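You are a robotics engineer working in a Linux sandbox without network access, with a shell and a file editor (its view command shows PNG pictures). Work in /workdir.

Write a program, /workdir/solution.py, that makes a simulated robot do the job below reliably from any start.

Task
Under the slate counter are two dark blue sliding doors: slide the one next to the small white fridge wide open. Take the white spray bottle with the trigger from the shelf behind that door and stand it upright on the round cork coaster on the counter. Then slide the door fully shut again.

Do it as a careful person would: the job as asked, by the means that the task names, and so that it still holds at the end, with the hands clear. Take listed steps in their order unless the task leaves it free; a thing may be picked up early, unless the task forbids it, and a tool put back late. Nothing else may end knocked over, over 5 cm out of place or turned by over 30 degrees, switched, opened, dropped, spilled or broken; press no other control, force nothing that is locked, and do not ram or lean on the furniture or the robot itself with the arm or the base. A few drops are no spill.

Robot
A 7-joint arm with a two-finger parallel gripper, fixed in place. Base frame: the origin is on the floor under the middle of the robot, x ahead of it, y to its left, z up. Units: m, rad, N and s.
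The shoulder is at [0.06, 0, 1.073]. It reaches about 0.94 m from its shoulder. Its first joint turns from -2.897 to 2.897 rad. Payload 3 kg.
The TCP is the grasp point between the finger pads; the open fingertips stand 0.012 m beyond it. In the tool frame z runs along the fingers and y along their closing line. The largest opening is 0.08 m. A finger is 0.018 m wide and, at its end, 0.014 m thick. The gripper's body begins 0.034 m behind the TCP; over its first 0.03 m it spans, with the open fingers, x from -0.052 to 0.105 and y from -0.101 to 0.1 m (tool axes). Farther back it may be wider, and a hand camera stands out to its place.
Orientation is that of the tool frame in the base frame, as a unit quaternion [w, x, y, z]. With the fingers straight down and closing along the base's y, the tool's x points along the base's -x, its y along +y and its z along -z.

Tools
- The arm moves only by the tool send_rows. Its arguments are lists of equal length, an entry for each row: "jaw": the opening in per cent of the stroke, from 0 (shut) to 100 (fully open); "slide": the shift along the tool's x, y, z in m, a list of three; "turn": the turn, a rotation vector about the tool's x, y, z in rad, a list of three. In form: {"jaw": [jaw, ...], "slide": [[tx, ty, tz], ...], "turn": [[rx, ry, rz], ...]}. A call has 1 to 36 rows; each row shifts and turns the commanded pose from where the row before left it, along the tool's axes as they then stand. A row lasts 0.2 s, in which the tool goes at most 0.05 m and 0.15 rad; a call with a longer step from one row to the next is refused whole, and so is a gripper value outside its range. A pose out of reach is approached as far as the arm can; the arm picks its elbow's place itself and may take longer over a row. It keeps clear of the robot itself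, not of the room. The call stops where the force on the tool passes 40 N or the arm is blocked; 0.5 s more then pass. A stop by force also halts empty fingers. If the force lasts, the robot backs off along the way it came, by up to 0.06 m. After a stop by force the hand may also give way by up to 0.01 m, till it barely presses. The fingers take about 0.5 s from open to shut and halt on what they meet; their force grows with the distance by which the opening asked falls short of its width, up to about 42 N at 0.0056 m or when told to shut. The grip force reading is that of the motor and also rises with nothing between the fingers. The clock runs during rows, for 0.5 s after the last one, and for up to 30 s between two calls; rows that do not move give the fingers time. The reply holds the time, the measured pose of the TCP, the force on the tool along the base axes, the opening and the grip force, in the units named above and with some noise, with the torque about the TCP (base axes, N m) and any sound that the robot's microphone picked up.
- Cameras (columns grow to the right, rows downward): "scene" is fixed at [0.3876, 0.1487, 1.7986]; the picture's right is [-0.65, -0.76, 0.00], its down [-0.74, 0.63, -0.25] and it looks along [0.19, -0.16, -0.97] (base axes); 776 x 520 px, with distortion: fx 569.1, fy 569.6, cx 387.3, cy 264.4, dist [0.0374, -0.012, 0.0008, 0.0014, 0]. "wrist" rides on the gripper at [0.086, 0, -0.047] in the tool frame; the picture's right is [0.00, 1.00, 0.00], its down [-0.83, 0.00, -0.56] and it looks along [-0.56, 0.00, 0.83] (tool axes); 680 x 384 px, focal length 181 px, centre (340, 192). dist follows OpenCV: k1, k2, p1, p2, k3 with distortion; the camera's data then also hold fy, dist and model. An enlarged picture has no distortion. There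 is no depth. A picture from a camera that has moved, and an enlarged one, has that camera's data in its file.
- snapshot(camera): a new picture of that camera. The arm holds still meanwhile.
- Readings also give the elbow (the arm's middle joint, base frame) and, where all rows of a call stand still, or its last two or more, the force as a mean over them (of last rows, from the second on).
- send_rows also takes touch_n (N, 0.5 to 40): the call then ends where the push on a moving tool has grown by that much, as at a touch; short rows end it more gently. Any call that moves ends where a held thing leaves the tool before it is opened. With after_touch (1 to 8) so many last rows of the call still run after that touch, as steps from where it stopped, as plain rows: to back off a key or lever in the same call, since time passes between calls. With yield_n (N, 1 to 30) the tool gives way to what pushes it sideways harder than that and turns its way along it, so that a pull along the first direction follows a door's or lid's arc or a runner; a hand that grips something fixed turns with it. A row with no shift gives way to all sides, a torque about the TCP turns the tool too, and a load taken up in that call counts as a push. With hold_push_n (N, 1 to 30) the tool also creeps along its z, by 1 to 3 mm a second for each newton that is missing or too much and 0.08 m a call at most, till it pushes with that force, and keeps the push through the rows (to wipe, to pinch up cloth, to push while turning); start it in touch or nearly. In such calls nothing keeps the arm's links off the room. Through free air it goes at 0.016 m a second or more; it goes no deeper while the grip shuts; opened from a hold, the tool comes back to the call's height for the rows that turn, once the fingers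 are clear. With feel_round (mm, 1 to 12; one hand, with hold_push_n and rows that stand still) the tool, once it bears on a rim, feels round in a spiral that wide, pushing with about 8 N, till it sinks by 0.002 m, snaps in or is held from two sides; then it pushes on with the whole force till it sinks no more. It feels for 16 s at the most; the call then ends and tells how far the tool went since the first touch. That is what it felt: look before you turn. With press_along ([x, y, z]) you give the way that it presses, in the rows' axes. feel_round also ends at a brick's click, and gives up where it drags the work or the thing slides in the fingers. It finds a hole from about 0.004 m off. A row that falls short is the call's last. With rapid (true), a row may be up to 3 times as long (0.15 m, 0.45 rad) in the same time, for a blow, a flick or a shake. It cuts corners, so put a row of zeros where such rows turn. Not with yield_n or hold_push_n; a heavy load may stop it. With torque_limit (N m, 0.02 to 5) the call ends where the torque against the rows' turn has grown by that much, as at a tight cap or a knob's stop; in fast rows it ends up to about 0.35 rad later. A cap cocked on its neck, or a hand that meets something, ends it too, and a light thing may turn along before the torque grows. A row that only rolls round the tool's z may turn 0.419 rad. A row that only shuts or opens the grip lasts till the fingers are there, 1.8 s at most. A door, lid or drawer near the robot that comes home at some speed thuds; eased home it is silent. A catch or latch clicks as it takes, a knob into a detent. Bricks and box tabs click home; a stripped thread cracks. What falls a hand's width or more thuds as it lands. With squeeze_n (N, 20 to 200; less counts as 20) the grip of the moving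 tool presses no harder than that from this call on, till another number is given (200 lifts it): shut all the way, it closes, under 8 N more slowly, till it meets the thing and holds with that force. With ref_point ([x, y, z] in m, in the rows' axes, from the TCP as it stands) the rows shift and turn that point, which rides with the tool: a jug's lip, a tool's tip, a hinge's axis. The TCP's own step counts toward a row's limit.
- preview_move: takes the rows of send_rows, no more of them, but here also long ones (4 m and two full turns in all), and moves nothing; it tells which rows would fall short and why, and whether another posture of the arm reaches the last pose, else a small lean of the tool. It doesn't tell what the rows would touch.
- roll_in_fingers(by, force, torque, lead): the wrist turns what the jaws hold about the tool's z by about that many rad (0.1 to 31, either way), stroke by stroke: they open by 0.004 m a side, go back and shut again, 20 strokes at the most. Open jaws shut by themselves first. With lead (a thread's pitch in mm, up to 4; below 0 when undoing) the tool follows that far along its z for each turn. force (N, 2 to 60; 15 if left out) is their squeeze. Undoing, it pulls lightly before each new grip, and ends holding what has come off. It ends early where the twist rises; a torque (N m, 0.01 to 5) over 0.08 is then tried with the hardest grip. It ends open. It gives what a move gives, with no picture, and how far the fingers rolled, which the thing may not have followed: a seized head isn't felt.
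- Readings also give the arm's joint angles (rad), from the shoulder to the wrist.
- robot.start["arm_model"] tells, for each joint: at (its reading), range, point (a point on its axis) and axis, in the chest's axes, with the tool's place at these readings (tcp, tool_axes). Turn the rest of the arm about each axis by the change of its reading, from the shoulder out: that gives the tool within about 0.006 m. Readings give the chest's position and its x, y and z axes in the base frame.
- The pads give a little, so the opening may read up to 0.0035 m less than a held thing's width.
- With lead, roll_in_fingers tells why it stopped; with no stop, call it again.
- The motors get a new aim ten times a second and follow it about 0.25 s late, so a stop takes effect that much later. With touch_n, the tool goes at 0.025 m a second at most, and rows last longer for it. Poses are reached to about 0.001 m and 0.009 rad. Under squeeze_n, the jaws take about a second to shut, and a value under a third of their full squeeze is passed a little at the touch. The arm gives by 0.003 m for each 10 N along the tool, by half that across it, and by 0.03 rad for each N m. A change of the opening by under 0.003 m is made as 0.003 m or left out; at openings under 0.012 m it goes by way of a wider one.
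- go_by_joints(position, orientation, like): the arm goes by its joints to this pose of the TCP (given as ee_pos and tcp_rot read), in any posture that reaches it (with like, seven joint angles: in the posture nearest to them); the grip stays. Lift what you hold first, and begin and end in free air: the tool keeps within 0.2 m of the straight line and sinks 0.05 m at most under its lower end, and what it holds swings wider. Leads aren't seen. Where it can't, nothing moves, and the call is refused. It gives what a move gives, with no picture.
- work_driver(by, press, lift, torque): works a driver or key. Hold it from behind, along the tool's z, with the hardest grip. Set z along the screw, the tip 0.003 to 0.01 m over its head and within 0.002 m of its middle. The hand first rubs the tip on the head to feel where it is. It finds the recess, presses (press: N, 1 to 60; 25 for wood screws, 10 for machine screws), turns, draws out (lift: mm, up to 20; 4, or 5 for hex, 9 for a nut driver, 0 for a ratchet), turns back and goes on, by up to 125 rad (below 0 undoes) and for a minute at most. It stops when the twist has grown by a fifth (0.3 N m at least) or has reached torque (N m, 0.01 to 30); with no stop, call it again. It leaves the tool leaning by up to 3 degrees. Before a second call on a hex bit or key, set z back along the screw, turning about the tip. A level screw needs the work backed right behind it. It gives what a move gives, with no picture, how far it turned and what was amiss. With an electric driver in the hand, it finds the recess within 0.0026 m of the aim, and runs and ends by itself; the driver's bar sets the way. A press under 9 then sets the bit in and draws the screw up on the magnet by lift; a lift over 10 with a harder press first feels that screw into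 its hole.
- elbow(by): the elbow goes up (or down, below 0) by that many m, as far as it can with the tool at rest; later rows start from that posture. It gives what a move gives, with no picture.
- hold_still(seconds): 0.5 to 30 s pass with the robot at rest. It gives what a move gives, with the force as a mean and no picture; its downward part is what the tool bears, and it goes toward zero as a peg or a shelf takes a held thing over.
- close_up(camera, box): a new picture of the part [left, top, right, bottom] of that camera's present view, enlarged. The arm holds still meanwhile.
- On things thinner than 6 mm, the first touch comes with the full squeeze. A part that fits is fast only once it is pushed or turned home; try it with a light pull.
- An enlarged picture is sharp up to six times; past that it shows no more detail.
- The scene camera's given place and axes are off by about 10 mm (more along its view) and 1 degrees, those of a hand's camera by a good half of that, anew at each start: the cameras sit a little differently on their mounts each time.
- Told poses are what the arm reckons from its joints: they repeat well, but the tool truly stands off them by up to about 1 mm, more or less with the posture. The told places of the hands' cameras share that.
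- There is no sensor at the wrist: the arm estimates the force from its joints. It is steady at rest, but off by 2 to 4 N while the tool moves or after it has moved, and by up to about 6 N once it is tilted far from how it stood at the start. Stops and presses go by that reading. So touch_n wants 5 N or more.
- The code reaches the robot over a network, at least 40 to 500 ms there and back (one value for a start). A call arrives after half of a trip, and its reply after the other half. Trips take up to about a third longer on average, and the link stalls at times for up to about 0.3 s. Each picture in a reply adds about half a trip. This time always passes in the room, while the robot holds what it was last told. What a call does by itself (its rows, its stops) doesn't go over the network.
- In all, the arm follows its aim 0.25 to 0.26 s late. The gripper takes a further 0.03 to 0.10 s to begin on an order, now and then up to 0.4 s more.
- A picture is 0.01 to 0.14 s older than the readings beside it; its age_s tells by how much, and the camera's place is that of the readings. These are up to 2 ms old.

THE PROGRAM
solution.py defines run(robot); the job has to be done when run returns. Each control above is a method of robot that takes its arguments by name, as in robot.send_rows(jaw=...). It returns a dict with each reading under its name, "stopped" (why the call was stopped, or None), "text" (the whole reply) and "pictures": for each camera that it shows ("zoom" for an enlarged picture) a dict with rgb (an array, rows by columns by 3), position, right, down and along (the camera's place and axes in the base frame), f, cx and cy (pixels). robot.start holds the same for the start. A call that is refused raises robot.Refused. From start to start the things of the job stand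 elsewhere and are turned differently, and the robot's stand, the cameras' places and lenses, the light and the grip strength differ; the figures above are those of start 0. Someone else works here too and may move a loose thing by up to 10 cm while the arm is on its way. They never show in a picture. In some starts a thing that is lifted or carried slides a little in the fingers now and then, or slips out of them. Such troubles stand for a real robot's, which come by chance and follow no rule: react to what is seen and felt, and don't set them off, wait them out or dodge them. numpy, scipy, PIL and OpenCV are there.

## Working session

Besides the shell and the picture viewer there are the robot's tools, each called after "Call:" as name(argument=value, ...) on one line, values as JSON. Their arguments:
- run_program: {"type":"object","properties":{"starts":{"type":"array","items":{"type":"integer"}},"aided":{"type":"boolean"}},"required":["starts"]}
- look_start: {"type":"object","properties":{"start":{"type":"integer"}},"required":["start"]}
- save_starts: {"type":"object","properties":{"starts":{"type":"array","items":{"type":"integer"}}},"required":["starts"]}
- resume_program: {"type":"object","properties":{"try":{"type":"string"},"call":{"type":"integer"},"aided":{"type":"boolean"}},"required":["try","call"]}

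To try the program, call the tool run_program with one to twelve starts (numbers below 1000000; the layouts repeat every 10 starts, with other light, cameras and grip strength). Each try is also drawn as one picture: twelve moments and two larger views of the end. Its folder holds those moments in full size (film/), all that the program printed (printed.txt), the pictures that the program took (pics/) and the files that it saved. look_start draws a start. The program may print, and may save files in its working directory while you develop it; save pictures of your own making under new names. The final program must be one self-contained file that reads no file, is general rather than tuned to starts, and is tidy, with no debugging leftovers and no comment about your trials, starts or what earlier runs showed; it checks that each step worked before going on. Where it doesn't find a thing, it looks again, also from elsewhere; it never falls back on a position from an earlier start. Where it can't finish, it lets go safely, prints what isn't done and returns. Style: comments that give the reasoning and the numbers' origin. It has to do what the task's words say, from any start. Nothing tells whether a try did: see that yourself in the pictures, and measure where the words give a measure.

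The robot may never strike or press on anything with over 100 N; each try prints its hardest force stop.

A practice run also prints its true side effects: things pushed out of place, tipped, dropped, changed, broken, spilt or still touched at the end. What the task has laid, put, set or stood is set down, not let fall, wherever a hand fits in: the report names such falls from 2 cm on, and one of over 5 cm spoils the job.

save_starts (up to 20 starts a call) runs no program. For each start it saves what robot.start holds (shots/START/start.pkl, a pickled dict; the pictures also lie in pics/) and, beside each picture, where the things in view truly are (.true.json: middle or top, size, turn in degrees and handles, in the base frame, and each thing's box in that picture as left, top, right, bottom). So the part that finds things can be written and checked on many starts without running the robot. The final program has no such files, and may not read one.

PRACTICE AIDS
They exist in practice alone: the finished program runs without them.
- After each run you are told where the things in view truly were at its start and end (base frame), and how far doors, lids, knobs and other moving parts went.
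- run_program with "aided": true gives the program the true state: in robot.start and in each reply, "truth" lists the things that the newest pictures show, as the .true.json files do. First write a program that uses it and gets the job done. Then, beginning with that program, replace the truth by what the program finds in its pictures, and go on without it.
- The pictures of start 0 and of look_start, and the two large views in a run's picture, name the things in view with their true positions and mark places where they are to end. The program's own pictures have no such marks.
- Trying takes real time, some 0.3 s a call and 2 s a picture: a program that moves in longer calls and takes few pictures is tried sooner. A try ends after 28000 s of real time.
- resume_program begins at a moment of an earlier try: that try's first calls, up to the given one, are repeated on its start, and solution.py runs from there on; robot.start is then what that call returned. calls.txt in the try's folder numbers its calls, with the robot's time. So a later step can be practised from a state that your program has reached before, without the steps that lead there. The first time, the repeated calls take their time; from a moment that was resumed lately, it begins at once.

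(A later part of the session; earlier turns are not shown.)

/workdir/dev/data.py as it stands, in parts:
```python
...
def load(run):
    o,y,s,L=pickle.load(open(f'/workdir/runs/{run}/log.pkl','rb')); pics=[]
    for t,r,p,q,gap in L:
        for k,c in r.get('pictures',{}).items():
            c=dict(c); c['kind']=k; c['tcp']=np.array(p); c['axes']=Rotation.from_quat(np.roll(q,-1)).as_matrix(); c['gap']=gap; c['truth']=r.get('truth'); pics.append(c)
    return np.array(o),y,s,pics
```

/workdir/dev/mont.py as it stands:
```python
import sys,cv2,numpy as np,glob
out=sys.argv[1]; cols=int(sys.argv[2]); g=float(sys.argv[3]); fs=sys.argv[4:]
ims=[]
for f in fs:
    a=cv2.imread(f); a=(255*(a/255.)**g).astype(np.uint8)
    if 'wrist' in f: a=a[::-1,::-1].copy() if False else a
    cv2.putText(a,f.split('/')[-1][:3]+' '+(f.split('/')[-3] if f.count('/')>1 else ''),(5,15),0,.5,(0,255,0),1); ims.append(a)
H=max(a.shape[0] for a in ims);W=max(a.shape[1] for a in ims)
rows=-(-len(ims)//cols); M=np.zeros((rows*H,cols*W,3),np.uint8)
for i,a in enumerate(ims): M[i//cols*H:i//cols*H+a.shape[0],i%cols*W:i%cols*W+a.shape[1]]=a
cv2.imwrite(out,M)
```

```bash
cd /workdir && sed -n 520,1200p fin/final.py
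```

```text
    def carry(self, pose, goal):
        """The pose in which a hand that holds it in `pose` has it at `goal`."""
        swing = goal.axes @ self.axes.T
        return goal.neck + swing @ (pose[0] - self.neck), swing @ pose[1]

    def moved(self, before, after):
        """Where it gets to in a hand that goes from one pose to another."""
        swing = after[1] @ before[1].T
        axes = swing @ self.axes
        neck = after[0] + swing @ (self.neck - before[0])
        return Bottle([*neck, -axes[1, 2], axes[0, 2], np.arctan2(-axes[0, 1], axes[1, 1])])


class Eye:
    """There is no depth, so each thing is found by fitting its measured shape to the pictures."""

    def __init__(self, body):
        self.body, self.arm = body, body.arm
        self.mount, self.white = np.zeros(6), 1  # the wrist camera's error of mount and its colour cast
        self.door_views = []

    def look(self):
        """A wrist picture. What the fingers hide speaks neither for nor against the bottle."""
        body = self.body
        picture = Picture(body.call("snapshot", camera="wrist")["pictures"]["wrist"], self.white)
        for side in (1, -1):
            finger = body.place + (FINGER + body.gap / 2 * LEFT) * vec(1, side, 1) @ body.axes.T
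            picture.teal[self.covered(picture, finger) & (picture.teal < 0)] = 0
        return picture

    def look_from_above(self):
        return Picture(self.body.call("snapshot", camera="scene")["pictures"]["scene"])

    def covered(self, picture, points):
        """The pixels within the outline of these points."""
        outline = cv2.convexHull(np.int32(picture.project(self.arm.to_base(points), self.mount).clip(-2000, 2000)))
        return cv2.fillConvexPoly(np.zeros(picture.light.shape, np.uint8), outline, 1) > 0

    def find_kitchen(self, pictures):
        """Set the kitchen frame to a few cm: the upright plane that is dark blue for the 1.18 m of both doors
        and white for the 0.58 m of the fridge on their right. Returns about the share of the blue it explains."""
        samples = []
        for picture in pictures:
            rows, columns = np.mgrid[4:picture.light.shape[0]:8, 4:picture.light.shape[1]:8].reshape(2, -1)
            light, blue, green = (cv2.blur(image, (4, 4))[rows, columns] - np.median(image)
                                  for image in (picture.light, picture.blue, picture.green))
            tint = blue - green / 2  # against the median, which is the grey of slate and floor
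            door = ramp(tint, 0.08, 0.2) * (light < 0.6)
            white = ramp(light, 0.5, 0.8) * ramp(np.abs(tint), 0.2, 0.1) * (np.abs(green) < 0.1)
            rays = picture.rays(np.c_[columns, rows])
            samples.append(np.c_[np.tile(picture.place, (len(rays), 1)), rays, door, white])
        x, y, z, dx, dy, dz, door, white = np.vstack(samples).T

        def score(fronts):
            cos, sin = np.cos(fronts[:, :1]), np.sin(fronts[:, :1])
            far = (fronts[:, 1:2] - x * cos - y * sin) / (dx * cos + dy * sin + 1e-9)
            v = (y + far * dy) * cos - (x + far * dx) * sin - fronts[:, 2:]
            hit = (far > 0) & (np.abs(z + far * dz - 0.45) < 0.39)
            # White before the doors costs nothing: it may be the arm.
            return ((hit & (np.abs(v - 0.57) < 0.59)) @ (door - 0.35 * (1 - white))
                    + (hit & (np.abs(v + 0.35) < 0.29)) @ (white - 0.5) / 2) / (door.sum() + 10)

        # Every yaw, distance and side from which the arm could work the door; in batches, to spare memory.
        grid = np.mgrid[-1.6:1.7:0.1, 0.35:0.95:0.05, -0.8:0.5:0.2].reshape(3, -1).T
        scores = np.concatenate([score(batch) for batch in np.array_split(grid, 60)])
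        (yaw, u, v), quality = best_fit(score, grid[scores.argmax()], [0.06, 0.04, 0.12], rounds=12)
        self.arm.yaw, self.arm.origin = yaw, rz(yaw) @ vec(u, v, 0)
        return quality

    def calibrate(self):
        """Find the wrist camera's shift (some 6 mm) and colour cast from the open fingers. Best quality: 1."""
        body = self.body
        picture = Picture(body.call("close_up", camera="wrist", box=[200, 210, 480, 368])["pictures"]["zoom"])
        # Before the dark door, the brightest twelfth is neutral: the fingers' grey links, or the fridge.
        unclipped = picture.colours[picture.colours.max(2) < 260]
        white = np.median(unclipped[np.argsort(-unclipped.sum(1))[:len(unclipped) // 12]], 0)
        self.white = white / white.mean()
        one = np.linspace(FINGER_EDGES[:, 0], FINGER_EDGES[:, 1], 10, axis=1)[:, 1:-1] + body.gap / 2 * LEFT
        edges = self.arm.to_base(body.place + np.vstack([one, one[:, ::-1] * vec(1, -1, 1)]) @ body.axes.T)

        def score(width):
            return lambda mounts: contrast(picture.light, picture.project(edges, mounts[:, None, None]),
                                           width, 0.8).mean(1)

        # Wide edges catch a far-off guess; narrow ones then make the fit exact.
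        mount, _ = best_fit(score(5), np.zeros(6), [0.006, 0.006, 0.009, 0, 0, 0.005], rounds=8, draws=3000)
        self.mount, quality = best_fit(score(1.2), mount, [0.001, 0.001, 0.002, 0, 0, 0.005])
        return quality

    def match_door(self, picture, edges, poses, width):
        """Up to 1 for each step of light or blue that shows. A pose: the kitchen's yaw, x, y; the camera's tilt."""
        lines = np.linspace(edges[:, [0, 1, 2]], edges[:, [0, 1, 3]], 16, axis=1)
        points = np.einsum("nij,ekj->neki", rz(poses[:, 0]), lines) + (poses[:, 1:4] * vec(1, 1, 0))[:, None, None]
        pixels = picture.project(points, (self.mount + poses * vec(0, 0, 0, 1, 1, 1))[:, None, None])
        return (contrast(picture.light, pixels, width, 0.4) @ edges[:, 4]
                + contrast(picture.blue, pixels, width + 0.7, 0.15) @ edges[:, 5])

    def study_front(self):
        """Look, and fit the kitchen frame and the camera's tilt to all views of the shut door."""
        self.door_views.append(self.look())

        def score(width):
            # The last term holds the tilt near its stated size, 0.01 rad.
            return lambda poses: (np.mean([self.match_door(view, DOOR_EDGES, poses, width)
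                                           for view in self.door_views], 0) - 150 * (poses[:, 3:] ** 2).sum(1))

        pose = vec(self.arm.yaw, *self.arm.origin[:2], 0, 0, 0)
        if len(self.door_views) == 1:
            pose, _ = best_fit(score(4), pose, [0.02, 0.04, 0.04, 0, 0, 0], rounds=8, draws=3000)
        pose, quality = best_fit(score(1), pose, [0.008, 0.004, 0.004, 0.005, 0.005, 0.002], rounds=25, draws=400)
        self.arm.yaw, self.arm.origin = pose[0], vec(*pose[1:3], 0)
        self.mount[3:] += pose[3:] * (len(self.door_views) > 1)  # one view cannot tell a tilt from a shift
        return quality

    def find_handle(self, picture, near):
        """How far the door stands open, searched for within 5 cm of `near`, and the quality of that."""
        shifts = near + np.arange(-0.05, 0.05, 0.0005)
        poses = np.array([[self.arm.yaw, *self.arm.to_base(v * LEFT)[:2], 0, 0, 0] for v in shifts])
        match = self.match_door(picture, DOOR_EDGES[:3], poses, 1)
        return shifts[match.argmax()], match.max()

    def match_bottle(self, picture, candidates, lenient=False):
        """For each candidate: the teal within the outline that its teal parts would have, and that outline's area.

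        Lenient also takes teal that is a pixel away, so that a blurred picture does not pass for a bad fit.
        """
        corners = np.vstack([*TEAL_PARTS, HEAD]) - NECK * UP
        axes = turned(candidates[:, 3:] * vec(1, 1, 0)) @ rz(candidates[:, 5])
        points = self.arm.to_base(candidates[:, None, :3] + corners @ axes.transpose(0, 2, 1))
        pixels = picture.project(points, self.mount).clip(-100, 800) + 100  # on a sheet with a blank border
        teal = cv2.dilate(picture.teal, None) if lenient else picture.teal
        sheet = np.pad(teal, ((100, 810 - teal.shape[0]), (100, 810 - teal.shape[1])))
        near_side = np.einsum("ni,ni->n", self.arm.to_room(picture.place) - candidates[:, :3], axes[:, :, 0]) > 0
        ends, results = np.cumsum([len(part) for part in TEAL_PARTS]), []
        for outline, side in zip(pixels, near_side):
            (left, top), (right, bottom) = np.int32(outline.min(0)), np.int32(outline.max(0)) + 2
            canvas = np.zeros((bottom - top, right - left), np.float32)
            *parts, head = np.split(np.int32(16 * (outline - (left, top))), ends)  # in 16ths of a pixel
            for part in parts:
                cv2.fillConvexPoly(canvas, cv2.convexHull(part), 1, shift=4)
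            for face in (head[int(side)::2], head[:4]):  # the white head's near side and top hide some teal
                cv2.fillConvexPoly(canvas, cv2.convexHull(face.copy()), 0, shift=4)
            inside = canvas * sheet[top:bottom, left:right]
            results.append((inside.sum(), np.count_nonzero(inside) + 10))
        return np.array(results).T

    def fit_bottle(self, pictures, guess, spread, rounds=20):
        """The best bottle near the guess, and its quality in each picture.

        The quality is near 1 where all of the outline is teal, under 0.5 at 1 cm to the side, -1 on no teal.
        """
        def score(candidates):
            return sum(self.match_bottle(picture, candidates)[0] for picture in pictures)

        numbers, _ = best_fit(score, guess.numbers, spread, rounds, draws=30 * np.count_nonzero(spread))
        qualities = [np.divide(*self.match_bottle(picture, numbers[None], True))[0] for picture in pictures]
        return Bottle(numbers), qualities

    def find_bottle(self, pictures, height):
        """The bottle, if it stands at this height. It takes two pictures: in one, a turn looks like its mirror."""
        last, fits = pictures[-1], []
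        eye = self.arm.to_room(last.place + last.axes @ self.mount[:3])
        _, _, sizes, middles = cv2.connectedComponentsWithStats(np.uint8(last.teal > 0))
        for ray in last.rays(middles[1:][sizes[1:, 4] > 40]) @ rz(self.arm.yaw):
            # Any teal patch may be collar and stem, if their height puts it on the shelf or the counter.
            spots = [eye + ray * (height + z - eye[2]) / ray[2] for z in (0.214, 0.22, 0.226, 0.232)]
            spots = [(u, v, height + NECK) for u, v, _ in spots if ray[2] < 0 and 0 < u < 0.45 and -0.05 < v < 0.6]
            for side in (0, 180) if spots else ():
                seeds = np.array([(*spot, 0, 0, deg(side + turn)) for spot in spots for turn in range(-75, 90, 15)])
                seed = Bottle(seeds[sum(self.match_bottle(picture, seeds)[0] for picture in pictures).argmax()])
                fits.append(self.fit_bottle(pictures, seed, [0.012, 0.006, 0, 0, 0, 0.3], rounds=8)[0].numbers)
        if not fits:
            return None, [0]
        teal, area = np.sum([self.match_bottle(picture, np.array(fits)) for picture in pictures], 0)
        best = fits[(teal * (teal / area) ** 2).argmax()]  # a clean fit beats a big one on the teal label
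        return self.fit_bottle(pictures, Bottle(best), [0.006, 0.003, 0.002, 0, 0, 0.2])

    def find_coaster(self, picture, mount, bottle=None):
        """The middle of the coaster's top, and about the share of it that shows.

        The counter is mapped in cells of 2 mm. The coaster is a disc of cork, 0.047 in radius, with no cork
        around it, which tells it from the wider baskets of the same colour.
        """
        grid = np.mgrid[-0.04:0.39:0.002, -0.02:0.62:0.002, COASTER_TOP:1].transpose(1, 2, 3, 0)[:, :, 0]
        pixels = picture.project(self.arm.to_base(grid), mount)
        hidden = np.float32(np.where(self.covered(picture, bottle.point(BODY)), np.nan, 0)) if bottle else 0
        light, blue, green = (read(image + hidden, pixels) for image in (picture.light, picture.blue, picture.green))
        if np.isnan(light).mean() > 0.9:
            return None, 0
        blue, green = blue - np.nanmedian(blue), green - np.nanmedian(green)  # against the slate
        cork = (blue < -0.38) & (green > -0.5)                                # much less blue, but not red
        slate = (light < np.nanpercentile(light, 20) + 0.5) & (np.abs(green) < 0.2) & ~cork
        radius = 0.002 * np.hypot(*np.mgrid[-32:33, -32:33])

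        def share(mask, inner, outer):
            ring = np.float32((radius >= inner) & (radius < outer))
            return cv2.filter2D(np.float32(mask), -1, ring / ring.sum())[32:-32, 32:-32]

        match = share(cork, 0, 0.047) - share(slate, 0, 0.047) - 5 * share(cork, 0.053, 0.064)
        best = np.unravel_index(match.argmax(), match.shape)
        return grid[32:-32, 32:-32][best], match[best]


# ---------------------------------------------------------------- the job

class Job:
    """The steps. A plan is (cost, chain of postures, whatever else its step needs to know)."""

    def __init__(self, robot):
        self.body = Body(robot)
        self.arm, self.eye = self.body.arm, Eye(self.body)
        self.door, self.door_moved = 0.0, False  # how far it stands open
        self.held = self.held_at = None          # the bottle as last seen in the hand, and the hand's pose then
        self.taken_from = self.left_at = None    # where its foot stood before the last grasp, and where it is now

    def plans(self, poses, *notes, extra=0.0, with_hand=True):
        return [(cost + extra, chain, *notes) for cost, chain in self.arm.tracks(poses, with_hand)]

    def roomy(self, plans, slack, with_hand=True):
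        """Those of the cheapest plans that leave room for the centimetre by which a nearer look may alter them."""
        return [plan for plan in sorted(plans, key=lambda plan: plan[0])[:300]
                if self.arm.slack(plan[1]).min() > slack and self.arm.clearance(plan[1], with_hand).min() > 0.012]

    def travel(self, plans):
        return self.body.travel(plans, self.held and self.held.axes[:, 2] @ self.held_at[1])

    def go_near(self, poses):
        """Go to one of these poses, the earlier the better; tells whether any was within reach."""
        plans = [plan for i, pose in enumerate(poses) for plan in self.plans([pose], extra=0.15 * i)]
        if plans:
            self.travel(plans)
        return bool(plans)

    # ---- the door

    def face_door(self, v):
        """Stand back so far that the wrist camera takes in the door from end to end."""
        return self.go_near([(vec(u, v - shift, z), hand())
                             for u in (-0.14, -0.11) for z in (0.66, 0.7) for shift in (0, 0.08, 0.15)])

    def find_door(self):
        """Find the kitchen frame roughly from above, then exactly from the front; else turn and look again."""
        body, eye = self.body, self.eye
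        pictures = [Picture(data) for data in body.robot.start["pictures"].values()]
        for turn, v in ((0.5, 0.2), (-1.0, 0.12), (0.5, 0.28), (0.3, 0.2)):
            # Each limit is about half of what a right fit scores.
< truncated lines 248-379 >
...lf.survey(COASTER_TOP, [
            [(neck - back * ahead(yaw + more), hand(yaw + more, 10)) for back in (0.17, 0.2) for more in (0, 10, -10)]
            for yaw in (0, -35, 10, -20, 30)])

    def approach(self, bottle, views, chain):
        """Follow the chain towards the bottle. It may be moved meanwhile, so look at every other posture."""
        for done in range(0, len(chain) + 1, 2):
            self.body.follow(chain[max(done - 1, 1):done + 1])
            seen, qualities = self.eye.fit_bottle([*views, self.eye.look()], bottle, [0.004, 0.003, 0.002, 0, 0, 0.1])
            moved = np.linalg.norm(seen.neck - bottle.neck) > 0.012 or abs(seen.turn - bottle.turn) > 0.3
            if moved or qualities[-1] < 0.6:
                raise Trouble("the bottle is no longer where it was")
        return seen

    def back_off(self, chain):
        """Go back along the chain to its start."""
        here = np.linalg.norm(self.arm.frames(chain)[-1][0] - self.body.place, axis=1).argmin()
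        self.body.follow(chain[:max(here, 1)][::-1])

    # ---- taking the bottle

    def plan_neck(self, bottle):
        """Plans to go in level, take the neck, lift it 3 cm and come out the same way."""
        plans = []
        for yaw in range(-45, 46, 5):
            # Square on, the head lies across the fingers; far askew, its end would meet the gripper's body.
            askew = abs(np.degrees(wrap(2 * (bottle.turn - deg(yaw))) / 2))
            if askew > 42:
                continue
            grasp = bottle.neck - 0.003 * ahead(yaw)  # the pads' middle is 3 mm beyond the TCP
            back = ahead(yaw) * max(grasp[0] - 0.02, 0.1) / ahead(yaw)[0]
            way_in = line(grasp - back, grasp - 0.045 * ahead(yaw))
            way_out = line(grasp + 0.012 * UP, grasp + 0.03 * UP - 0.04 * ahead(yaw), grasp + 0.03 * UP - back)
            for pitch in (-5, 0, 5, 10):
                poses = [(p, hand(yaw, pitch)) for p in [*way_in, grasp - 0.02 * ahead(yaw), grasp, *way_out]]
                plans += self.plans(poses, len(way_in), yaw, pitch, extra=(askew / 40) ** 2 + (pitch / 15) ** 2)
        return self.roomy(plans, 0.03)

    def grasp(self, bottle, views, plans):
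        body = self.body
        body.grip(0.046)  # 8 mm on each side of the neck, and a finger still passes inside the trigger
        _, chain, near, yaw, pitch = self.travel(plans)
        try:
            bottle = self.approach(bottle, views, chain[:near])
            grasp = bottle.neck - 0.003 * ahead(yaw)
            body.creep_to(grasp - 0.035 * ahead(yaw), hand(yaw, pitch))
            body.creep_to(grasp)
            body.grip(0)
            if not 0.026 < body.gap < 0.034:
                raise Trouble("the neck is not between the fingers")
            self.held, self.held_at, self.taken_from = bottle, body.pose, bottle.foot
            del self.arm.keep_out[1:]
            body.shift(0.012 * UP, 0.004)
            self.see_held()
            body.follow(chain[near + 3:])
            self.see_held()
        except Trouble:
            if not self.holding():
                if body.gap > 0.005:  # empty fingers stay shut: opening, they might hook the trigger
                    body.grip(0.046)
                self.back_off(chain[:near + 1])
            raise

    def plan_nozzle(self, bottle, spot):
        """Plans to take the nozzle by its top and bottom, bring it to `spot`, and slip off its end sideways."""
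        nozzle, plans = bottle.point(NOZZLE), []
        for yaw in range(-30, 31, 5):
            for pitch in (-4, -7, -10, -13):         # raised fingers keep the forearm under the counter's rail
                for short in (0.003, 0.006, 0.009):  # a shallower grip gains reach
                    axes, flat = hand(yaw, pitch, -90), hand(yaw, -3, -90)
                    fingers = axes[:, 2]
                    grasp, off = nozzle - short * fingers, spot + 0.045 * bottle.axes[:, 1]
                    way_in = line(grasp - fingers * (grasp[0] - 0.03) / fingers[0], grasp - 0.06 * fingers)
                    carried = line(grasp + 0.005 * UP, spot + 0.005 * UP, step=0.02)
                    poses = [(p, axes) for p in [*way_in, grasp - 0.03 * fingers, grasp, *carried]]
                    # The bottle hangs plumb; levelled at the end, the hand lets it down on its whole foot.
                    poses += [(carried[-1], hand(yaw, (pitch - 3) / 2, -90)), (carried[-1], flat)]
                    way_out = [(p, flat) for p in line(off, off - 0.1 * flat[:, 2])]
                    plans += self.plans(poses + way_out, len(way_in), len(poses), axes, short,
                                        extra=300 * short + (pitch / 10) ** 2)
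        return plans

    def draw_nearer(self, bottle, views):
        """Where the neck is beyond reach, the higher nozzle may not be: lift the bottle 5 mm by it and bring it
        forward till the neck is 0.91 m from the shoulder (3 cm within reach), with the foot still on the shelf."""
        body = self.body
        shoulder, v = self.arm.to_room(self.arm.shoulder), max(bottle.foot[1], 0.145)  # room for the hand's width
        u = shoulder[0] + np.sqrt(max(0.91 ** 2 - (shoulder[1] - v) ** 2 - (shoulder[2] - bottle.neck[2]) ** 2, 0))
        spot = vec(max(min(u, bottle.foot[0] - 0.02), 0.135), v, SHELF) + bottle.axes @ NOZZLE
        body.grip(0.032)  # the nozzle is 0.015 high
        _, chain, near, down, axes, short = self.travel(self.plan_nozzle(bottle, spot))
        try:
            grasp = self.approach(bottle, views, chain[:near]).point(NOZZLE) - short * axes[:, 2]
            body.follow(chain[near:near + 1])
            body.creep_to(grasp - 0.025 * axes[:, 2], axes)
            body.creep_to(grasp, within=0.012 - short)  # as long as the fingertips pass the nozzle's middle
            body.grip(0)
            if not 0.01 < body.gap < 0.022:
                raise Trouble("the nozzle is not between the fingers")
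        except Trouble:
            body.grip(0.032)
            self.back_off(chain[:near + 1])
            raise
        try:
            body.follow(chain[near + 2:down])
            body.shift(-0.015 * UP, 0.002, touch_n=5)
        finally:
            body.grip(0.032)
            body.shift((spot[2] - body.place[2]) * UP, 0.003)
            body.shift(0.045 * bottle.axes[:, 1], 0.003)
            body.follow(chain[down + 1:])

    def take(self, bottle, views):
        """Take the bottle by its neck, or else draw it nearer."""
        plans = self.plan_neck(bottle)
        if plans:
            self.grasp(bottle, views, plans)
        elif bottle.foot[2] < UNDER_COUNTER:
            self.draw_nearer(bottle, views)
        else:
            raise Trouble("the neck is out of the arm's reach")

    # ---- carrying the bottle

    def holding(self):
        """No part of the bottle that can be held is under 0.012 thick. If it is lost, it is below the hand."""
        if self.held and self.body.gap < 0.012:
            u, v, z = self.held.moved(self.held_at, self.body.pose).foot
            self.note_standing(vec(u, v, SHELF if z < UNDER_COUNTER else COASTER_TOP))
        return self.held is not None

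    def see_held(self, settle=0.0):
        """Find how the bottle sits in the hand, where it may slide and swing. Returns the picture."""
        if settle:
            self.body.call("hold_still", seconds=settle)
        picture = self.eye.look()
        if not self.holding():
            raise Trouble("the bottle has left the fingers")
        guess = self.held.moved(self.held_at, self.body.pose)
        for slide in (0.004, 0.015):
            bottle, (quality,) = self.eye.fit_bottle([picture], guess, [0.002, 0.002, slide, 0.06, 0.06, 0.06])
            if quality > 0.7:
                break
        self.held, self.held_at = bottle if quality > 0.45 else guess, self.body.pose
        place, axes = self.held_at
        self.arm.load = [(4, *(self.held.point(vec(x, y, z)) - place) @ axes, r) for x, y, z, r in BOTTLE_BALLS]
        return picture

    def upright_pose(self, spot, turn):
        """The hand's pose that has the held bottle upright on this spot."""
        return self.held.carry(self.held_at, Bottle([*spot + NECK * UP, 0, 0, turn]))

    def turn_for(self, yaw):
        """The held bottle's turn when the hand has this yaw."""
        fingers = self.held_at[1][:, 2]
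        return self.held.turn + deg(yaw) - np.arctan2(fingers[1], fingers[0])

    def find_coaster(self):
        """Roughly from above, then by the wrist camera from the left, where the held bottle does not hide it."""
        rough, quality = self.eye.find_coaster(self.eye.look_from_above(), np.zeros(6))
        # Failing that, search along the free stretch of the counter.
        guesses = [rough] * 3 if quality > 0.5 else [vec(0.15, v, COASTER_TOP) for v in (0.3, 0.15, 0.4)]
        best, best_quality = None, 0.5
        for guess, (back, side) in zip(guesses, ((0.16, 0.29), (0.11, 0.3), (0.2, 0.36))):
            over = (guess if best is None else best) + 0.07 * UP
            self.go_near([self.upright_pose(over + rz(deg(yaw)) @ vec(-back, side, 0), self.turn_for(yaw))
                          for yaw in (0, -15, -30, -45)])
            coaster, quality = self.eye.find_coaster(self.see_held(settle=2), self.eye.mount)
            if quality > best_quality:
                best, best_quality = coaster, quality
            if quality > 0.8:
                break
        if best is None:
            raise Trouble("the coaster was not found")
        return best

    def bring_over(self, spot, height):
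        """Bring the bottle's foot this high over the spot. Returns the chain for the empty hand's way out."""
        plans, load = [], self.arm.load
        self.arm.load = []  # on these paths it is meant to touch down
        for yaw in range(-45, 31, 15):
            place, axes = self.upright_pose(spot, self.turn_for(yaw))
            over, back = place + height * UP, max(place[0] - 0.02, 0.12) / ahead(yaw)[0] * ahead(yaw)
            way_in = line(over - back, over) if spot[2] < UNDER_COUNTER else [over]
            way_out = line(place, place - back)
            plans += self.plans([(p, axes) for p in [*way_in, (over + place) / 2, *way_out]],
                                len(way_in), len(way_out), extra=((yaw + 10) / 45) ** 2)
        self.arm.load = load
        _, chain, steps_in, steps_out = self.travel(plans)
        self.body.follow(chain[1:steps_in])
        return chain[-steps_out:]

    def set_down(self, spot, way_out):
        """Right the bottle, lower it till its weight (6.3 N) is off the hand, and let go."""
        body = self.body
        body.creep_to(*self.upright_pose(spot + 0.02 * UP, self.held.turn))
        self.see_held()
        body.creep_to(*self.upright_pose(spot + 0.012 * UP, self.held.turn))
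        for _ in range(3):
            foot = self.held.moved(self.held_at, body.pose).foot
            touched = body.shift((spot[2] - 0.012 - foot[2]) * UP, 0.002, touch_n=6)
            self.see_held()
            if touched and self.held.foot[2] < spot[2] + 0.008:  # both felt and seen
                break
        else:
            raise Trouble("the bottle did not come to stand")
        # If the bottle has slid down, the fingers are behind the trigger and would hook it. So open them a
        # little, sink to the neck (up to 7 mm lower, should it stand beside the coaster), and leave downwards.
        neck = np.clip(self.held.neck[2], spot[2] + NECK - 0.007, spot[2] + NECK)
        self.note_standing(spot)
        body.grip(0.039)
        body.shift((neck - 0.003 - body.place[2]) * UP, 0.003, touch_n=8)
        body.grip(0.065)
        body.shift(-0.06 * level(body.axes[:, 2]) - 0.015 * UP, 0.01)
        body.follow(way_out[3:])

    def place(self):
        for _ in range(3):
            try:
                coaster = self.find_coaster()
                way_out = self.bring_over(coaster, 0.06)
                # The bottle should hide the coaster now. If it shows, it has been moved.
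                seen, quality = self.eye.find_coaster(self.see_held(settle=2), self.eye.mount, self.held)
                if quality > 0.3 and np.linalg.norm(seen - coaster) > 0.015:
                    raise Trouble("the coaster is no longer where it was")
                self.set_down(coaster, way_out)
                return
            except Trouble as trouble:
                print("Trying again:", trouble)
                if not self.holding():
                    self.body.shift(-0.08 * level(self.body.axes[:, 2]), 0.005, touch_n=8)
                    return
        raise Trouble("the bottle could not be set down on the coaster")

    def on_coaster(self, bottle, views):
        """The coaster's front rim, a fifth of it, shows before the foot. Within 2 cm it bears the bottle well."""
        found = [self.eye.find_coaster(view, self.eye.mount, bottle) for view in views]
        coaster, quality = max(found, key=lambda one: one[1])
        return quality > 0.04 and np.linalg.norm((bottle.foot - coaster)[:2]) < 0.02

    def move_bottle(self):
        """Take the bottle from wherever it is seen to stand, till that is on the coaster."""
        bottle, views = self.survey_shelf()
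        for _ in range(8):
            try:
                self.take(bottle, views)
            except Trouble as trouble:
                print("Trying again:", trouble)
            if self.holding():
                self.place()
            if self.left_at[2] < UNDER_COUNTER:
                bottle, views = self.survey_shelf()
            else:
                bottle, views = self.survey_counter(self.left_at)
                if self.on_coaster(bottle, views):
                    return
                print("Trying again: the bottle does not stand on the coaster's middle")
        raise Trouble("the bottle did not get onto the coaster")

    def let_go(self):
        """Stand a held bottle back where it came from. If that fails too, holding it is safer than dropping it."""
        if self.holding():
            try:
                self.set_down(self.taken_from, self.bring_over(self.taken_from, 0.03))
            except Trouble as trouble:
                print("The bottle could not be put back:", trouble)


def run(robot):
    job = Job(robot)
    steps = [("find the door", job.find_door),
             ("slide the door open", lambda: job.slide_door(TRAVEL)),
             ("stand the bottle on the coaster", job.move_bottle),
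             ("slide the door shut", lambda: job.slide_door(0.0)),
             ("take the hand well clear", lambda: job.face_door(0.1))]
    for i, (_, step) in enumerate(steps):
        try:
            step()
        except Trouble as trouble:
            print(f"Not done: {', '.join(name for name, _ in steps[i:])} ({trouble}).")
            job.let_go()
            return
    print("Done: the bottle stands on the coaster and the door is shut.")
```

```bash
cd /workdir && sed -n 760,905p fin/final.py
```

```text
    def find_door(self):
        """Find the kitchen frame roughly from above, then exactly from the front; else turn and look again."""
        body, eye = self.body, self.eye
        pictures = [Picture(data) for data in body.robot.start["pictures"].values()]
        for turn, v in ((0.5, 0.2), (-1.0, 0.12), (0.5, 0.28), (0.3, 0.2)):
            # Each limit is about half of what a right fit scores.
            if eye.find_kitchen(pictures) > 0.15 and self.face_door(v):
                eye.door_views = []
                if eye.calibrate() > 0.3 and eye.study_front() > 3:
                    return
            else:
                body.shift(np.zeros(3), axes=rz(turn) @ body.axes)
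            pictures += [eye.look(), eye.look_from_above()]
        raise Trouble("the door was not found")

    def see_handle(self):
        """Find the handle near its last place; if it does not show, step back and aside and look again."""
        for step in (None, vec(-0.02, 0.02, 0), vec(0, -0.04, 0)):
            if step is not None:
                self.body.shift(step, 0.005, touch_n=8)
            if self.door_moved:
                picture = self.eye.look()
            else:
                self.eye.study_front()
                picture = self.eye.door_views[-1]
            v, quality = self.eye.find_handle(picture, self.door)
            if quality > 0.6:  # more than half of a clear edge
                self.door = v
                return
        raise Trouble("the handle is not to be seen")

    def plan_stroke(self, goal):
        """Plans to slide the door to `goal`, or else part of the way. The handle spans z from 0.49 to 0.63."""
        for share in (1, 0.55, 0.3):
            end, plans = self.door + share * (goal - self.door), []
            for z in (0.615, 0.56):
                path = line(vec(-0.06, self.door, z), vec(ON_HANDLE, self.door, z),
                            vec(ON_HANDLE, end, z), vec(-0.045, end, z))
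                for pitch in (-5, 0, 5, 10):
                    plans += self.plans([(p, hand(0, pitch)) for p in path], end, z, pitch, with_hand=False)
            plans = self.roomy(plans, 0.02, with_hand=False)
            if plans:
                return plans
        return []

    def stroke(self, goal):
        """Take the handle, slide the door towards `goal` and let go. Tells whether it met its stop."""
        body = self.body
        body.grip(0.024)  # 6 mm on each side of the handle; wider, a finger would meet the frame post
        _, chain, end, z, pitch = self.travel(self.plan_stroke(goal))
        for _ in range(2):  # the second look is from straight ahead
            self.see_handle()
            body.creep_to(vec(-0.04, self.door, z), hand(0, pitch))
        try:
            body.creep_to(vec(ON_HANDLE, self.door, z))
            body.grip(0)
            if not 0.008 < body.gap < 0.016:  # the handle is 0.012 wide
                raise Trouble("the handle is not between the fingers")
            self.door_moved, start = True, body.place
            way, whole = 1 if goal else -1, abs(end - goal) < 1e-6
            self.slide_along(chain, way, end - way * 0.015 if whole else end)
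            du, dv, _ = body.place - start
            if dv > 0.25:  # the track has led the hand, and shows the kitchen's yaw better than a picture
                self.arm.yaw -= du / dv
            return whole and self.ease_home(way)
        finally:
            body.take_posture(body.posture, body.pose)  # drop the strain, lest the freed hand spring aside
            body.grip(0.022)
            body.shift((-0.048 - body.place[0]) * IN, 0.01)

    def slide_along(self, chain, way, stop):
        """Slide the held door in pieces, between which the elbow is kept on its plan."""
        body = self.body
        while way * (stop - body.place[1]) > 0.008:
            body.steer(chain)
            push = body.force[0]
            give = 0.0002 * push if abs(push) > 6 else 0  # the arm gives 0.0003 m/N; 6 N may be mere error
            blocked = body.shift(vec(give, way * min(0.07, abs(stop - body.place[1])), 0))
            self.door = body.place[1]
            if blocked or body.gap < 0.008:
                raise Trouble("the door does not follow the hand")

    def ease_home(self, way):
        """Push on at 5 mm a second. The door's drag may also pass for a touch, but then it still moves."""
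        body = self.body
        for _ in range(4):
            before = body.place[1]
            touched = body.shift(way * 0.03 * LEFT, 0.001, touch_n=10)
            self.door = body.place[1]
            if touched and abs(self.door - before) < 0.002:
                return True
        return False

    def slide_door(self, goal):
        """Slide the door till its stop is felt and, with the hand off it, the door is seen to be there."""
        self.arm.keep_out[0], reason = DOORWAY, "the door did not reach its stop"
        for _ in range(6):
            try:
                if self.stroke(goal):
                    self.see_handle()
                    if abs(self.door - goal) < 0.004 + 0.02 * goal:  # shut to 4 mm, open to 15 mm
                        return
            except Trouble as trouble:
                reason = trouble
                print("Trying again:", trouble)
        raise Trouble(reason)

    # ---- finding the bottle

    def note_standing(self, foot):
        """The bottle is not in the hand; routes go round it."""
        self.held, self.arm.load, self.left_at = None, [], foot
        self.arm.keep_out[1:] = [[foot - vec(0.065, 0.065, 0), foot + vec(0.065, 0.065, 0.28)]]

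    def survey(self, height, stations):
        """Look from one station after another till two views running agree on an upright bottle."""
        views = []
        for poses in stations:
            if self.go_near(poses):
                views = [*views[-1:], self.eye.look()]
                if len(views) == 2:
                    bottle, qualities = self.eye.find_bottle(views, height)
                    if min(qualities) > 0.6:
                        self.note_standing(bottle.foot)
                        return bottle, views
        raise Trouble("the bottle is not seen standing")

    def survey_shelf(self):
        """Stations across the doorway, at the height of the neck, from where the collar shows under the head."""
        self.arm.keep_out[0] = SHELF_SPACE
        return self.survey(SHELF, [
            [(vec(u, v, z), hand(yaw + more)) for u in (-0.03, -0.06) for z in (0.63, 0.66) for more in (0, 10, -10)]
            for v, yaw in ((0.30, -20), (0.14, 0), (0.26, -10), (0.36, -10), (0.2, 0))])

    def survey_counter(self, spot):
        """Stations around the spot, so far back that both the head and the coaster are in view."""
        neck = vec(*spot[:2], COASTER_TOP + NECK)
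        return self.survey(COASTER_TOP, [
            [(neck - back * ahead(yaw + more), hand(yaw + more, 10)) for back in (0.17, 0.2) for more in (0, 10, -10)]
            for yaw in (0, -35, 10, -20, 30)])

    def approach(self, bottle, views, chain):
        """Follow the chain towards the bottle. It may be moved meanwhile, so look at every other posture."""
        for done in range(0, len(chain) + 1, 2):
            self.body.follow(chain[max(done - 1, 1):done + 1])
```

```bash
cd /workdir && cat dev/log.py fin/spy.py dev/wrap.py fin/dev.sh; ls runs/017_start102 runs/017_start102/pics | head -80; sed -n 1,200p runs/017_start102/trace.txt | cut -c1-220 | sed -n 55,140p
```

```text
def say(*a):
    with open("trace.txt", "a") as f:
        print(*[np.round(x, 2) if isinstance(x, (list, float, np.floating)) and not (isinstance(x, list) and x and isinstance(x[0], str)) else x for x in a], file=f)


LOG, LAST = [], {}
_call = Body.call


def _logged(self, name, **arguments):
    LAST["arm"] = self.arm
    try:
        r = _call(self, name, **arguments)
    except Trouble as e:
        say("REFUSED", e)
        raise
    extra = ""
    if name == "go_by_joints":
        extra = "off %.2f" % np.abs(self.posture - arguments["like"]).max()
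    if name == "send_rows":
        extra = str({k: v for k, v in arguments.items() if k not in ("jaw", "slide", "turn")})
    if "ee_pos" in r:
        say(len(LOG) + 1, name[:7], r["time"], np.round(self.place, 4), "F", np.round(self.force, 1), "gap", r["finger_gap"], "q", np.round(self.posture, 2),
            "cl %.3f sl %.2f" % (self.arm.clearance(self.posture, False), self.arm.slack(self.posture)), extra, r["stopped"] or "",
            [l for l in r["text"].split("\n") if "sound" in l or "hear" in l] or "")
    else:
        say(len(LOG) + 1, name)
    for t in r.get("truth") or []:
        if t["name"] in ("desengordurante bottle", "cork coaster"):
            now = (t["centre"], t["yaw"], t["tilt"])
            if LAST.get(t["name"]) != now:
                LAST[t["name"]] = now
                c = self.arm.to_room(np.array(t["centre"]))
                say("      ", t["name"][-7:].upper(), c, "yaw", round(t["yaw"] + 90 - np.degrees(self.arm.yaw), 1), "tilt", t["tilt"], t["foot_top_z"], "rel", c - self.place)
    LOG.append((name, r, self.state["ee_pos"], self.state["tcp_rot"], self.state["finger_gap"]))
    return r


Body.call = _logged
np.set_printoptions(precision=4, suppress=True, linewidth=250)


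def save(b):
    import pickle
    pickle.dump((b.arm.origin, b.arm.yaw, b.robot.start, LOG), open("log.pkl", "wb"))


def aided_place(b):
    for t in b.robot.start["truth"]:
        if "sliding door" in t["name"]:
            v = np.array(t["axis"]) / np.linalg.norm(t["axis"])
            b.arm.origin, b.arm.yaw = (np.array(t["handles"][0]) - t["now"] * v) * [1, 1, 0], np.arctan2(-v[0], v[1])


def _spy(cls, name, show):
    f = getattr(cls, name)

    def g(self, *a, **k):
        r = f(self, *a, **k)
        show(self, r, a, k)
        return r
    setattr(cls, name, g)


import sys
_spy(Eye, "find_kitchen", lambda s, r, a, k: say("   kitchen", r))
_spy(Eye, "calibrate", lambda s, r, a, k: say("   calib", r, s.mount, s.white))
_spy(Eye, "study_front", lambda s, r, a, k: say("   front", r))
_spy(Eye, "find_handle", lambda s, r, a, k: say("   handle", r[1], r[0] * 1e3))
_spy(Eye, "find_bottle", lambda s, r, a, k: say("   survey", r[1], r[0] and r[0].numbers))


def _fit(s, r, a, k):
    who = sys._getframe(2).f_code.co_name
    if who == "approach":
        say("   approach", r[1], r[0].numbers)
    if who == "see_held":
        say("   held", r[1][0], r[0].numbers, r[0].neck - s.body.place)


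def _co(s, r, a, k):
    who = sys._getframe(2).f_code.co_name
    kind = {"place": "hover", "find_coaster": "wrist" if a[1].any() else "scene"}.get(who, "under")
    say("   coaster", kind, r[1], r[0], a[2].foot if kind == "under" else "")


_spy(Eye, "fit_bottle", _fit)
_spy(Eye, "find_coaster", _co)


_run = run


def run(robot):
    import pickle
    try:
        _run(robot)
    finally:
        a = LAST["arm"]
        pickle.dump((a.origin, a.yaw, robot.start, LOG), open("log.pkl", "wb"))
cd /workdir; cat fin/final.py dev/log.py fin/spy.py dev/wrap.py "$@" > solution.py; python -c "import solution"
runs/017_start102:
calls.txt
film
film.png
log.pkl
pics
printed.txt
solution.py
trace.txt

runs/017_start102/pics:
000_scene.json
000_scene.png
000_wrist.json
000_wrist.png
006_zoom.json
006_zoom.png
007_wrist.json
007_wrist.png
011_wrist.json
011_wrist.png
013_wrist.json
013_wrist.png
037_wrist.json
037_wrist.png
040_wrist.json
040_wrist.png
042_wrist.json
042_wrist.png
046_wrist.json
046_wrist.png
049_wrist.json
049_wrist.png
053_wrist.json
053_wrist.png
055_wrist.json
055_wrist.png
061_wrist.json
061_wrist.png
068_wrist.json
068_wrist.png
069_scene.json
069_scene.png
072_scene.json
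072_scene.png
079_wrist.json
079_wrist.png
087_wrist.json
087_wrist.png
090_wrist.json
090_wrist.png
093_wrist.json
093_wrist.png
096_wrist.json
096_wrist.png
098_wrist.json
098_wrist.png
099_scene.json
099_scene.png
102_wrist.json
102_wrist.png
106_wrist.json
106_wrist.png
108_wrist.json
108_wrist.png
112_wrist.json
112_wrist.png
114_wrist.json
114_wrist.png
116_wrist.json
116_wrist.png
44 snapshot
   approach [0.98 0.99 0.97] [0.2127 0.1331 0.6298 0.     0.     0.0718]
45 go_by_j 60.6 [0.1652 0.1406 0.63  ] F [ 3.   1.5 -2.7] gap 0.05 q [ 0.16  1.53 -0.54  1.48 -2.02  1.12  0.12] cl 0.048 sl 0.20 off 0.02  
46 snapshot
   approach [0.95 0.98 0.94] [0.2131 0.1334 0.6296 0.     0.     0.0074]
47 send_ro 62.4 [0.1755 0.1398 0.6293] F [ 2.   1.6 -2.2] gap 0.05 q [ 0.14  1.54 -0.55  1.44 -2.04  1.1   0.1 ] cl 0.042 sl 0.19 {'touch_n': 8}  
48 send_ro 64.6 [0.2101 0.1339 0.6303] F [ 1.3  0.7 -1.4] gap 0.05 q [ 0.07  1.59 -0.57  1.31 -2.05  1.05  0.06] cl 0.021 sl 0.14 {'touch_n': 8}  
49 send_ro 66.2 [0.2102 0.1344 0.6305] F [ 1.4  1.8 -1.3] gap 0.03 q [ 0.07  1.59 -0.57  1.31 -2.05  1.05  0.06] cl 0.021 sl 0.14 {}  
50 send_ro 67.4 [0.2099 0.134  0.6424] F [  3.6   1.3 -11. ] gap 0.03 q [ 0.08  1.56 -0.58  1.35 -2.06  1.04  0.08] cl 0.018 sl 0.17 {}  
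51 snapshot
   held 0.83 [ 0.2132  0.1341  0.6409  0.0213 -0.0016  0.0109] [ 0.0033  0.0001 -0.0015]
52 go_by_j 69.1 [0.1895 0.1367 0.65  ] F [  4.4   2.4 -10.9] gap 0.03 q [ 0.14  1.51 -0.57  1.46 -2.05  1.07  0.11] cl 0.020 sl 0.22 off 0.01  
53 go_by_j 70.0 [0.1711 0.1411 0.6596] F [  3.7   3.5 -10.4] gap 0.03 q [ 0.19  1.46 -0.57  1.55 -2.04  1.09  0.13] cl 0.027 sl 0.26 off 0.01  
54 go_by_j 71.1 [0.1199 0.1487 0.66  ] F [  4.2   2.1 -11.6] gap 0.02 q [ 0.29  1.41 -0.54  1.71 -2.    1.15  0.18] cl 0.061 sl 0.32 off 0.01  
55 go_by_j 72.1 [0.0701 0.158  0.6599] F [  4.   -0.1 -10.9] gap 0.02 q [ 0.41  1.38 -0.53  1.83 -1.92  1.18  0.21] cl 0.097 sl 0.35 off 0.01  
56 go_by_j 73.1 [0.0202 0.1662 0.6594] F [ 3.5  1.8 -9.7] gap 0.02 q [ 0.43  1.31 -0.44  1.94 -1.91  1.29  0.22] cl 0.121 sl 0.42 off 0.01  
57 snapshot
   held 0.84 [ 0.0281  0.1515  0.5682 -0.8875 -0.5568 -1.068 ] [ 0.0079 -0.0147 -0.0912]
58 snapshot
   coaster scene 1.0 [0.196 0.266 0.916] 
59 go_by_j 75.4 [-0.1028  0.4169  0.6581] F [  1.9  -0.1 -10.2] gap 0.02 q [ 0.31  1.   -0.06  1.8  -1.68  0.88  0.41] cl 0.126 sl 0.72 off 0.02  
60 go_by_j 76.9 [-0.0645  0.5174  0.8134] F [ -0.2  -0.2 -14.1] gap 0.02 q [ 0.28  0.8  -0.01  1.69 -1.48  0.86  0.  ] cl 0.077 sl 0.93 off 0.27 the force on the tool passed its limit at 83 N (the readings are from after
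61 snapshot
   coaster scene 1.0 [0.196 0.266 0.916] 
62 go_by_j 78.3 [-0.1112  0.561   0.8799] F [  2.3   0.9 -10.2] gap 0.02 q [ 0.43  0.73 -0.04  1.64 -1.28  0.99 -0.07] cl 0.134 sl 1.00 off 0.01  
63 go_by_j 79.8 [-0.0827  0.582   1.1489] F [ 1.8  0.3 -9.1] gap 0.02 q [ 0.22  0.36  0.13  1.61 -1.2   0.91 -0.62] cl 0.152 sl 1.14 off 0.02  
64 go_by_j 81.0 [0.0216 0.5386 1.2217] F [ 1.2  1.1 -9.9] gap 0.02 q [-0.02  0.36  0.19  1.49 -1.1   0.76 -0.91] cl 0.158 sl 1.02 off 0.03  
65 go_by_j 82.1 [0.0848 0.505  1.2353] F [  0.6   1.6 -10.1] gap 0.02 q [-0.19  0.4   0.26  1.42 -1.06  0.66 -1.06] cl 0.154 sl 0.95 off 0.01  
66 hold_st 84.7 [0.0853 0.5047 1.2333] F [ 1.   1.6 -9.3] gap 0.02 q [-0.18  0.41  0.25  1.42 -1.09  0.66 -1.05] cl 0.154 sl 0.96   
67 snapshot
   held 0.86 [ 0.0346  0.5628  1.1681  0.0236  0.0401 -0.7614] [-0.0506  0.058  -0.0652]
   coaster wrist 0.96 [0.19  0.274 0.916] 
68 go_by_j 87.6 [0.1131 0.3189 1.3778] F [ 2.5  2.1 -9.9] gap 0.02 q [-0.64  0.08  0.48  1.56 -0.92  0.73 -1.3 ] cl 0.172 sl 1.10 off 0.03  
69 go_by_j 89.4 [0.0497 0.2365 1.4429] F [ 2.4 -0.8 -9.7] gap 0.02 q [-1.3  -0.31  0.92  1.7  -0.48  0.8  -1.48] cl 0.170 sl 1.23 off 0.04  
70 go_by_j 91.4 [0.0987 0.2482 1.3464] F [ 2.3  0.1 -9.1] gap 0.02 q [-1.99 -0.76  1.34  1.72  0.04  0.72 -1.55] cl 0.133 sl 0.87 off 0.07  
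71 go_by_j 92.8 [0.1884 0.2002 1.2316] F [ 2.1 -1.4 -9.4] gap 0.02 q [-2.35 -1.03  1.53  1.68  0.34  0.64 -1.56] cl 0.134 sl 0.51 off 0.07  
72 hold_st 95.3 [0.1882 0.1997 1.232 ] F [  1.8  -1.4 -10.8] gap 0.02 q [-2.35 -1.02  1.52  1.68  0.34  0.64 -1.56] cl 0.134 sl 0.51   
73 snapshot
   held 0.89 [ 0.1905  0.2725  1.1595 -0.026  -0.0319 -1.539 ] [ 0.0023  0.0728 -0.0725]
   coaster hover 0.0 [0.188 0.49  0.916] 
74 send_ro 98.1 [0.1902 0.201  1.1957] F [ 2.3 -1.1 -9.4] gap 0.02 q [-2.36 -1.03  1.58  1.71  0.35  0.61 -1.54] cl 0.134 sl 0.50 {'touch_n': 8}  
75 snapshot
   held 0.89 [ 0.1904  0.2755  1.1254  0.0031 -0.0043 -1.5453] [ 0.0002  0.0745 -0.0703]
76 send_ro 99.6 [0.1896 0.1998 1.1869] F [ 2.8 -0.8 -7.7] gap 0.02 q [-2.36 -1.03  1.58  1.72  0.35  0.6  -1.54] cl 0.134 sl 0.51 {'touch_n': 8}  
77 send_ro 102.6 [0.1895 0.1998 1.1636] F [ 2.3 -0.1 -9.5] gap 0.02 q [-2.36 -1.05  1.61  1.75  0.36  0.56 -1.52] cl 0.131 sl 0.51 {'touch_n': 6}  
78 snapshot
   held 0.89 [ 0.1903  0.2753  1.0915 -0.0144 -0.0143 -1.5707] [ 0.0008  0.0754 -0.0721]
79 send_ro 103.9 [0.1894 0.1998 1.1653] F [  2.7  -1.8 -10.3] gap 0.02 q [-2.35 -1.04  1.61  1.75  0.36  0.57 -1.52] cl 0.132 sl 0.51 {'touch_n': 6}  
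80 snapshot
   held 0.89 [ 0.1903  0.2756  1.0945  0.0114 -0.0283 -1.5981] [ 0.0009  0.0758 -0.0708]
81 send_ro 105.2 [0.189  0.2002 1.1632] F [ 3.5 -1.5 -9.9] gap 0.02 q [-2.35 -1.05  1.61  1.76  0.36  0.56 -1.52] cl 0.132 sl 0.51 {'touch_n': 6}  
82 snapshot
   held 0.9 [ 0.1902  0.2764  1.092   0.0094 -0.0371 -1.5918] [ 0.0012  0.0762 -0.0712]
83 snapshot
   coaster scene 0.05 [0.272 0.344 0.916] 
84 go_by_j 107.4 [0.03   0.5287 1.2456] F [ 1.5  0.6 -9.6] gap 0.02 q [-2.08 -1.16  1.49  1.37  0.65  0.83 -1.78] cl 0.128 sl 0.56 off 0.29  
85 hold_st 110.0 [0.0317 0.5264 1.2453] F [  2.1  -0.6 -10.1] gap 0.02 q [-2.08 -1.16  1.49  1.38  0.65  0.82 -1.78] cl 0.128 sl 0.56   
86 snapshot
   held 0.86 [-0.0078  0.5833  1.1773 -0.0466  0.0303 -0.9459] [-0.0396  0.0569 -0.068 ]
   coaster wrist 0.97 [0.19  0.274 0.916] 
87 go_by_j 112.5 [0.1951 0.2035 1.2292] F [ 2.8 -1.5 -9.8] gap 0.02 q [-2.38 -1.12  1.49  1.66  0.56  0.65 -1.74] cl 0.135 sl 0.48 off 0.11  
88 hold_st 115.1 [0.1954 0.2034 1.23  ] F [  2.4  -1.4 -10.5] gap 0.02 q [-2.38 -1.12  1.49  1.66  0.56  0.65 -1.74] cl 0.135 sl 0.48   
89 snapshot
   held 0.88 [ 0.1922  0.2748  1.1584 -0.0168 -0.0573 -1.5192] [-0.0032  0.0714 -0.0716]
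   coaster hover 0.0 [0.24  0.384 0.916] 
90 send_ro 117.8 [0.1972 0.2016 1.1948] F [ 2.4 -1.1 -9.2] gap 0.02 q [-2.38 -1.11  1.54  1.68  0.57  0.64 -1.74] cl 0.136 sl 0.48 {'touch_n': 8}  
91 snapshot
   held 0.88 [ 0.1903  0.2749  1.1241 -0.0052  0.0252 -1.484 ] [-0.0069  0.0733 -0.0707]
92 send_ro 119.3 [0.1949 0.2011 1.1877] F [ 2.5 -1.8 -9. ] gap 0.02 q [-2.37 -1.12  1.54  1.71  0.58  0.61 -1.73] cl 0.135 sl 0.49 {'touch_n': 8}  
93 send_ro 122.5 [0.1951 0.2013 1.164 ] F [ 2.1 -1.8 -9.7] gap 0.02 q [-2.37 -1.15  1.56  1.74  0.61  0.57 -1.73] cl 0.130 sl 0.49 {'touch_n': 6}  
94 snapshot
   held 0.89 [ 0.1897  0.2747  1.0937  0.0213 -0.0162 -1.503 ] [-0.0054  0.0733 -0.0703]
95 send_ro 123.9 [0.1957 0.2011 1.1625] F [ 1.8 -0.5 -9.2] gap 0.02 q [-2.37 -1.16  1.57  1.74  0.61  0.57 -1.73] cl 0.130 sl 0.49 {'touch_n': 6}  
96 snapshot
   held 0.88 [ 0.1907  0.2749  1.0911 -0.0128  0.0106 -1.4657] [-0.005   0.0738 -0.0714]
97 send_ro 125.2 [0.1951 0.201  1.1649] F [  2.2  -1.1 -10.3] gap 0.02 q [-2.37 -1.15  1.56  1.74  0.61  0.57 -1.73] cl 0.130 sl 0.49 {'touch_n': 6}  
98 snapshot
   held 0.88 [ 0.1894  0.2738  1.0945 -0.0014  0.0053 -1.4817] [-0.0057  0.0729 -0.0704]
```

```bash
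cd /workdir && python - <<'E'
import pickle
o,y,st,L=pickle.load(open('runs/017_start102/log.pkl','rb'))
for i,l in enumerate(L[47:62],48):
    r=l[1]
    print(i,l[0],l[4],r.get('finger_force'),r.get('torque'),r.get('contact_force'))
print(L[53][1]['text'])
E
python dev/mont.py dev/m.png 2 0.7 runs/017_start102/pics/055_wrist.png runs/017_start102/pics/061_wrist.png runs/017_start102/pics/068_wrist.png runs/017_start102/pics/079_wrist.png; cat runs/017_start102/printed.txt | tail -20
```

```text
48 send_rows 0.0458 0.1 [0.2, 0.07, 0.13] [1.4, -0.4, -1.4]
49 send_rows 0.0301 34.1 [0.17, 0.13, 0.12] [2.3, 0.3, -1.3]
50 send_rows 0.0301 34.2 [0.01, -0.08, -0.12] [3.5, -1.6, -11.0]
51 snapshot 0.0301 None None None
52 go_by_joints 0.0301 0.1 [0.04, -0.24, -0.16] [4.8, -1.4, -10.9]
53 go_by_joints 0.029 0.1 [0.17, -0.4, -0.13] [5.1, -0.1, -10.4]
54 go_by_joints 0.0241 33.7 [-0.06, -0.35, -0.03] [4.4, -1.5, -11.6]
55 go_by_joints 0.0241 34.2 [0.05, -0.36, 0.18] [2.7, -2.9, -10.9]
56 go_by_joints 0.0241 34.0 [0.1, -0.25, -0.09] [3.7, -1.2, -9.7]
57 snapshot 0.0241 None None None
58 snapshot 0.0241 None None None
59 go_by_joints 0.0238 33.8 [-0.67, 0.26, 0.07] [1.3, -1.4, -10.2]
60 go_by_joints 0.0238 33.2 [-0.78, 0.08, 0.17] [-0.3, 0.0, -14.1]
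61 snapshot 0.0238 None None None
62 go_by_joints 0.0238 34.0 [-0.75, 0.3, 0.02] [2.3, -1.0, -10.2]
time: 71.1
ee_pos: [0.6293, -0.3021, 0.66]
tcp_rot: [0.341, 0.598, -0.313, 0.654]
contact_force: [4.4, -1.5, -11.6]
torque: [-0.06, -0.35, -0.03]
finger_gap: 0.0241
finger_force: 33.7
joint angles: [0.288, 1.407, -0.539, 1.709, -2.004, 1.154, 0.175]
elbow: [0.382, 0.051, 1.0551]
chest position: [0.0001, -0.0003, 1.0729]
chest axes: [[1.0, 0.0001, -0.0002], [-0.0001, 1.0, 0.0001], [0.0002, -0.0001, 1.0]]
Trying again: the arm did not get to its posture (the force on the tool passed its limit at 83 N (the readings are from after the stop); the commanded pose is now the measured one)
Trying again: the bottle did not come to stand
Trying again: the bottle did not come to stand
Not done: stand the bottle on the coaster, slide the door shut, take the hand well clear (the bottle could not be set down on the coaster).
The bottle could not be put back: the place is out of the arm's reach
```

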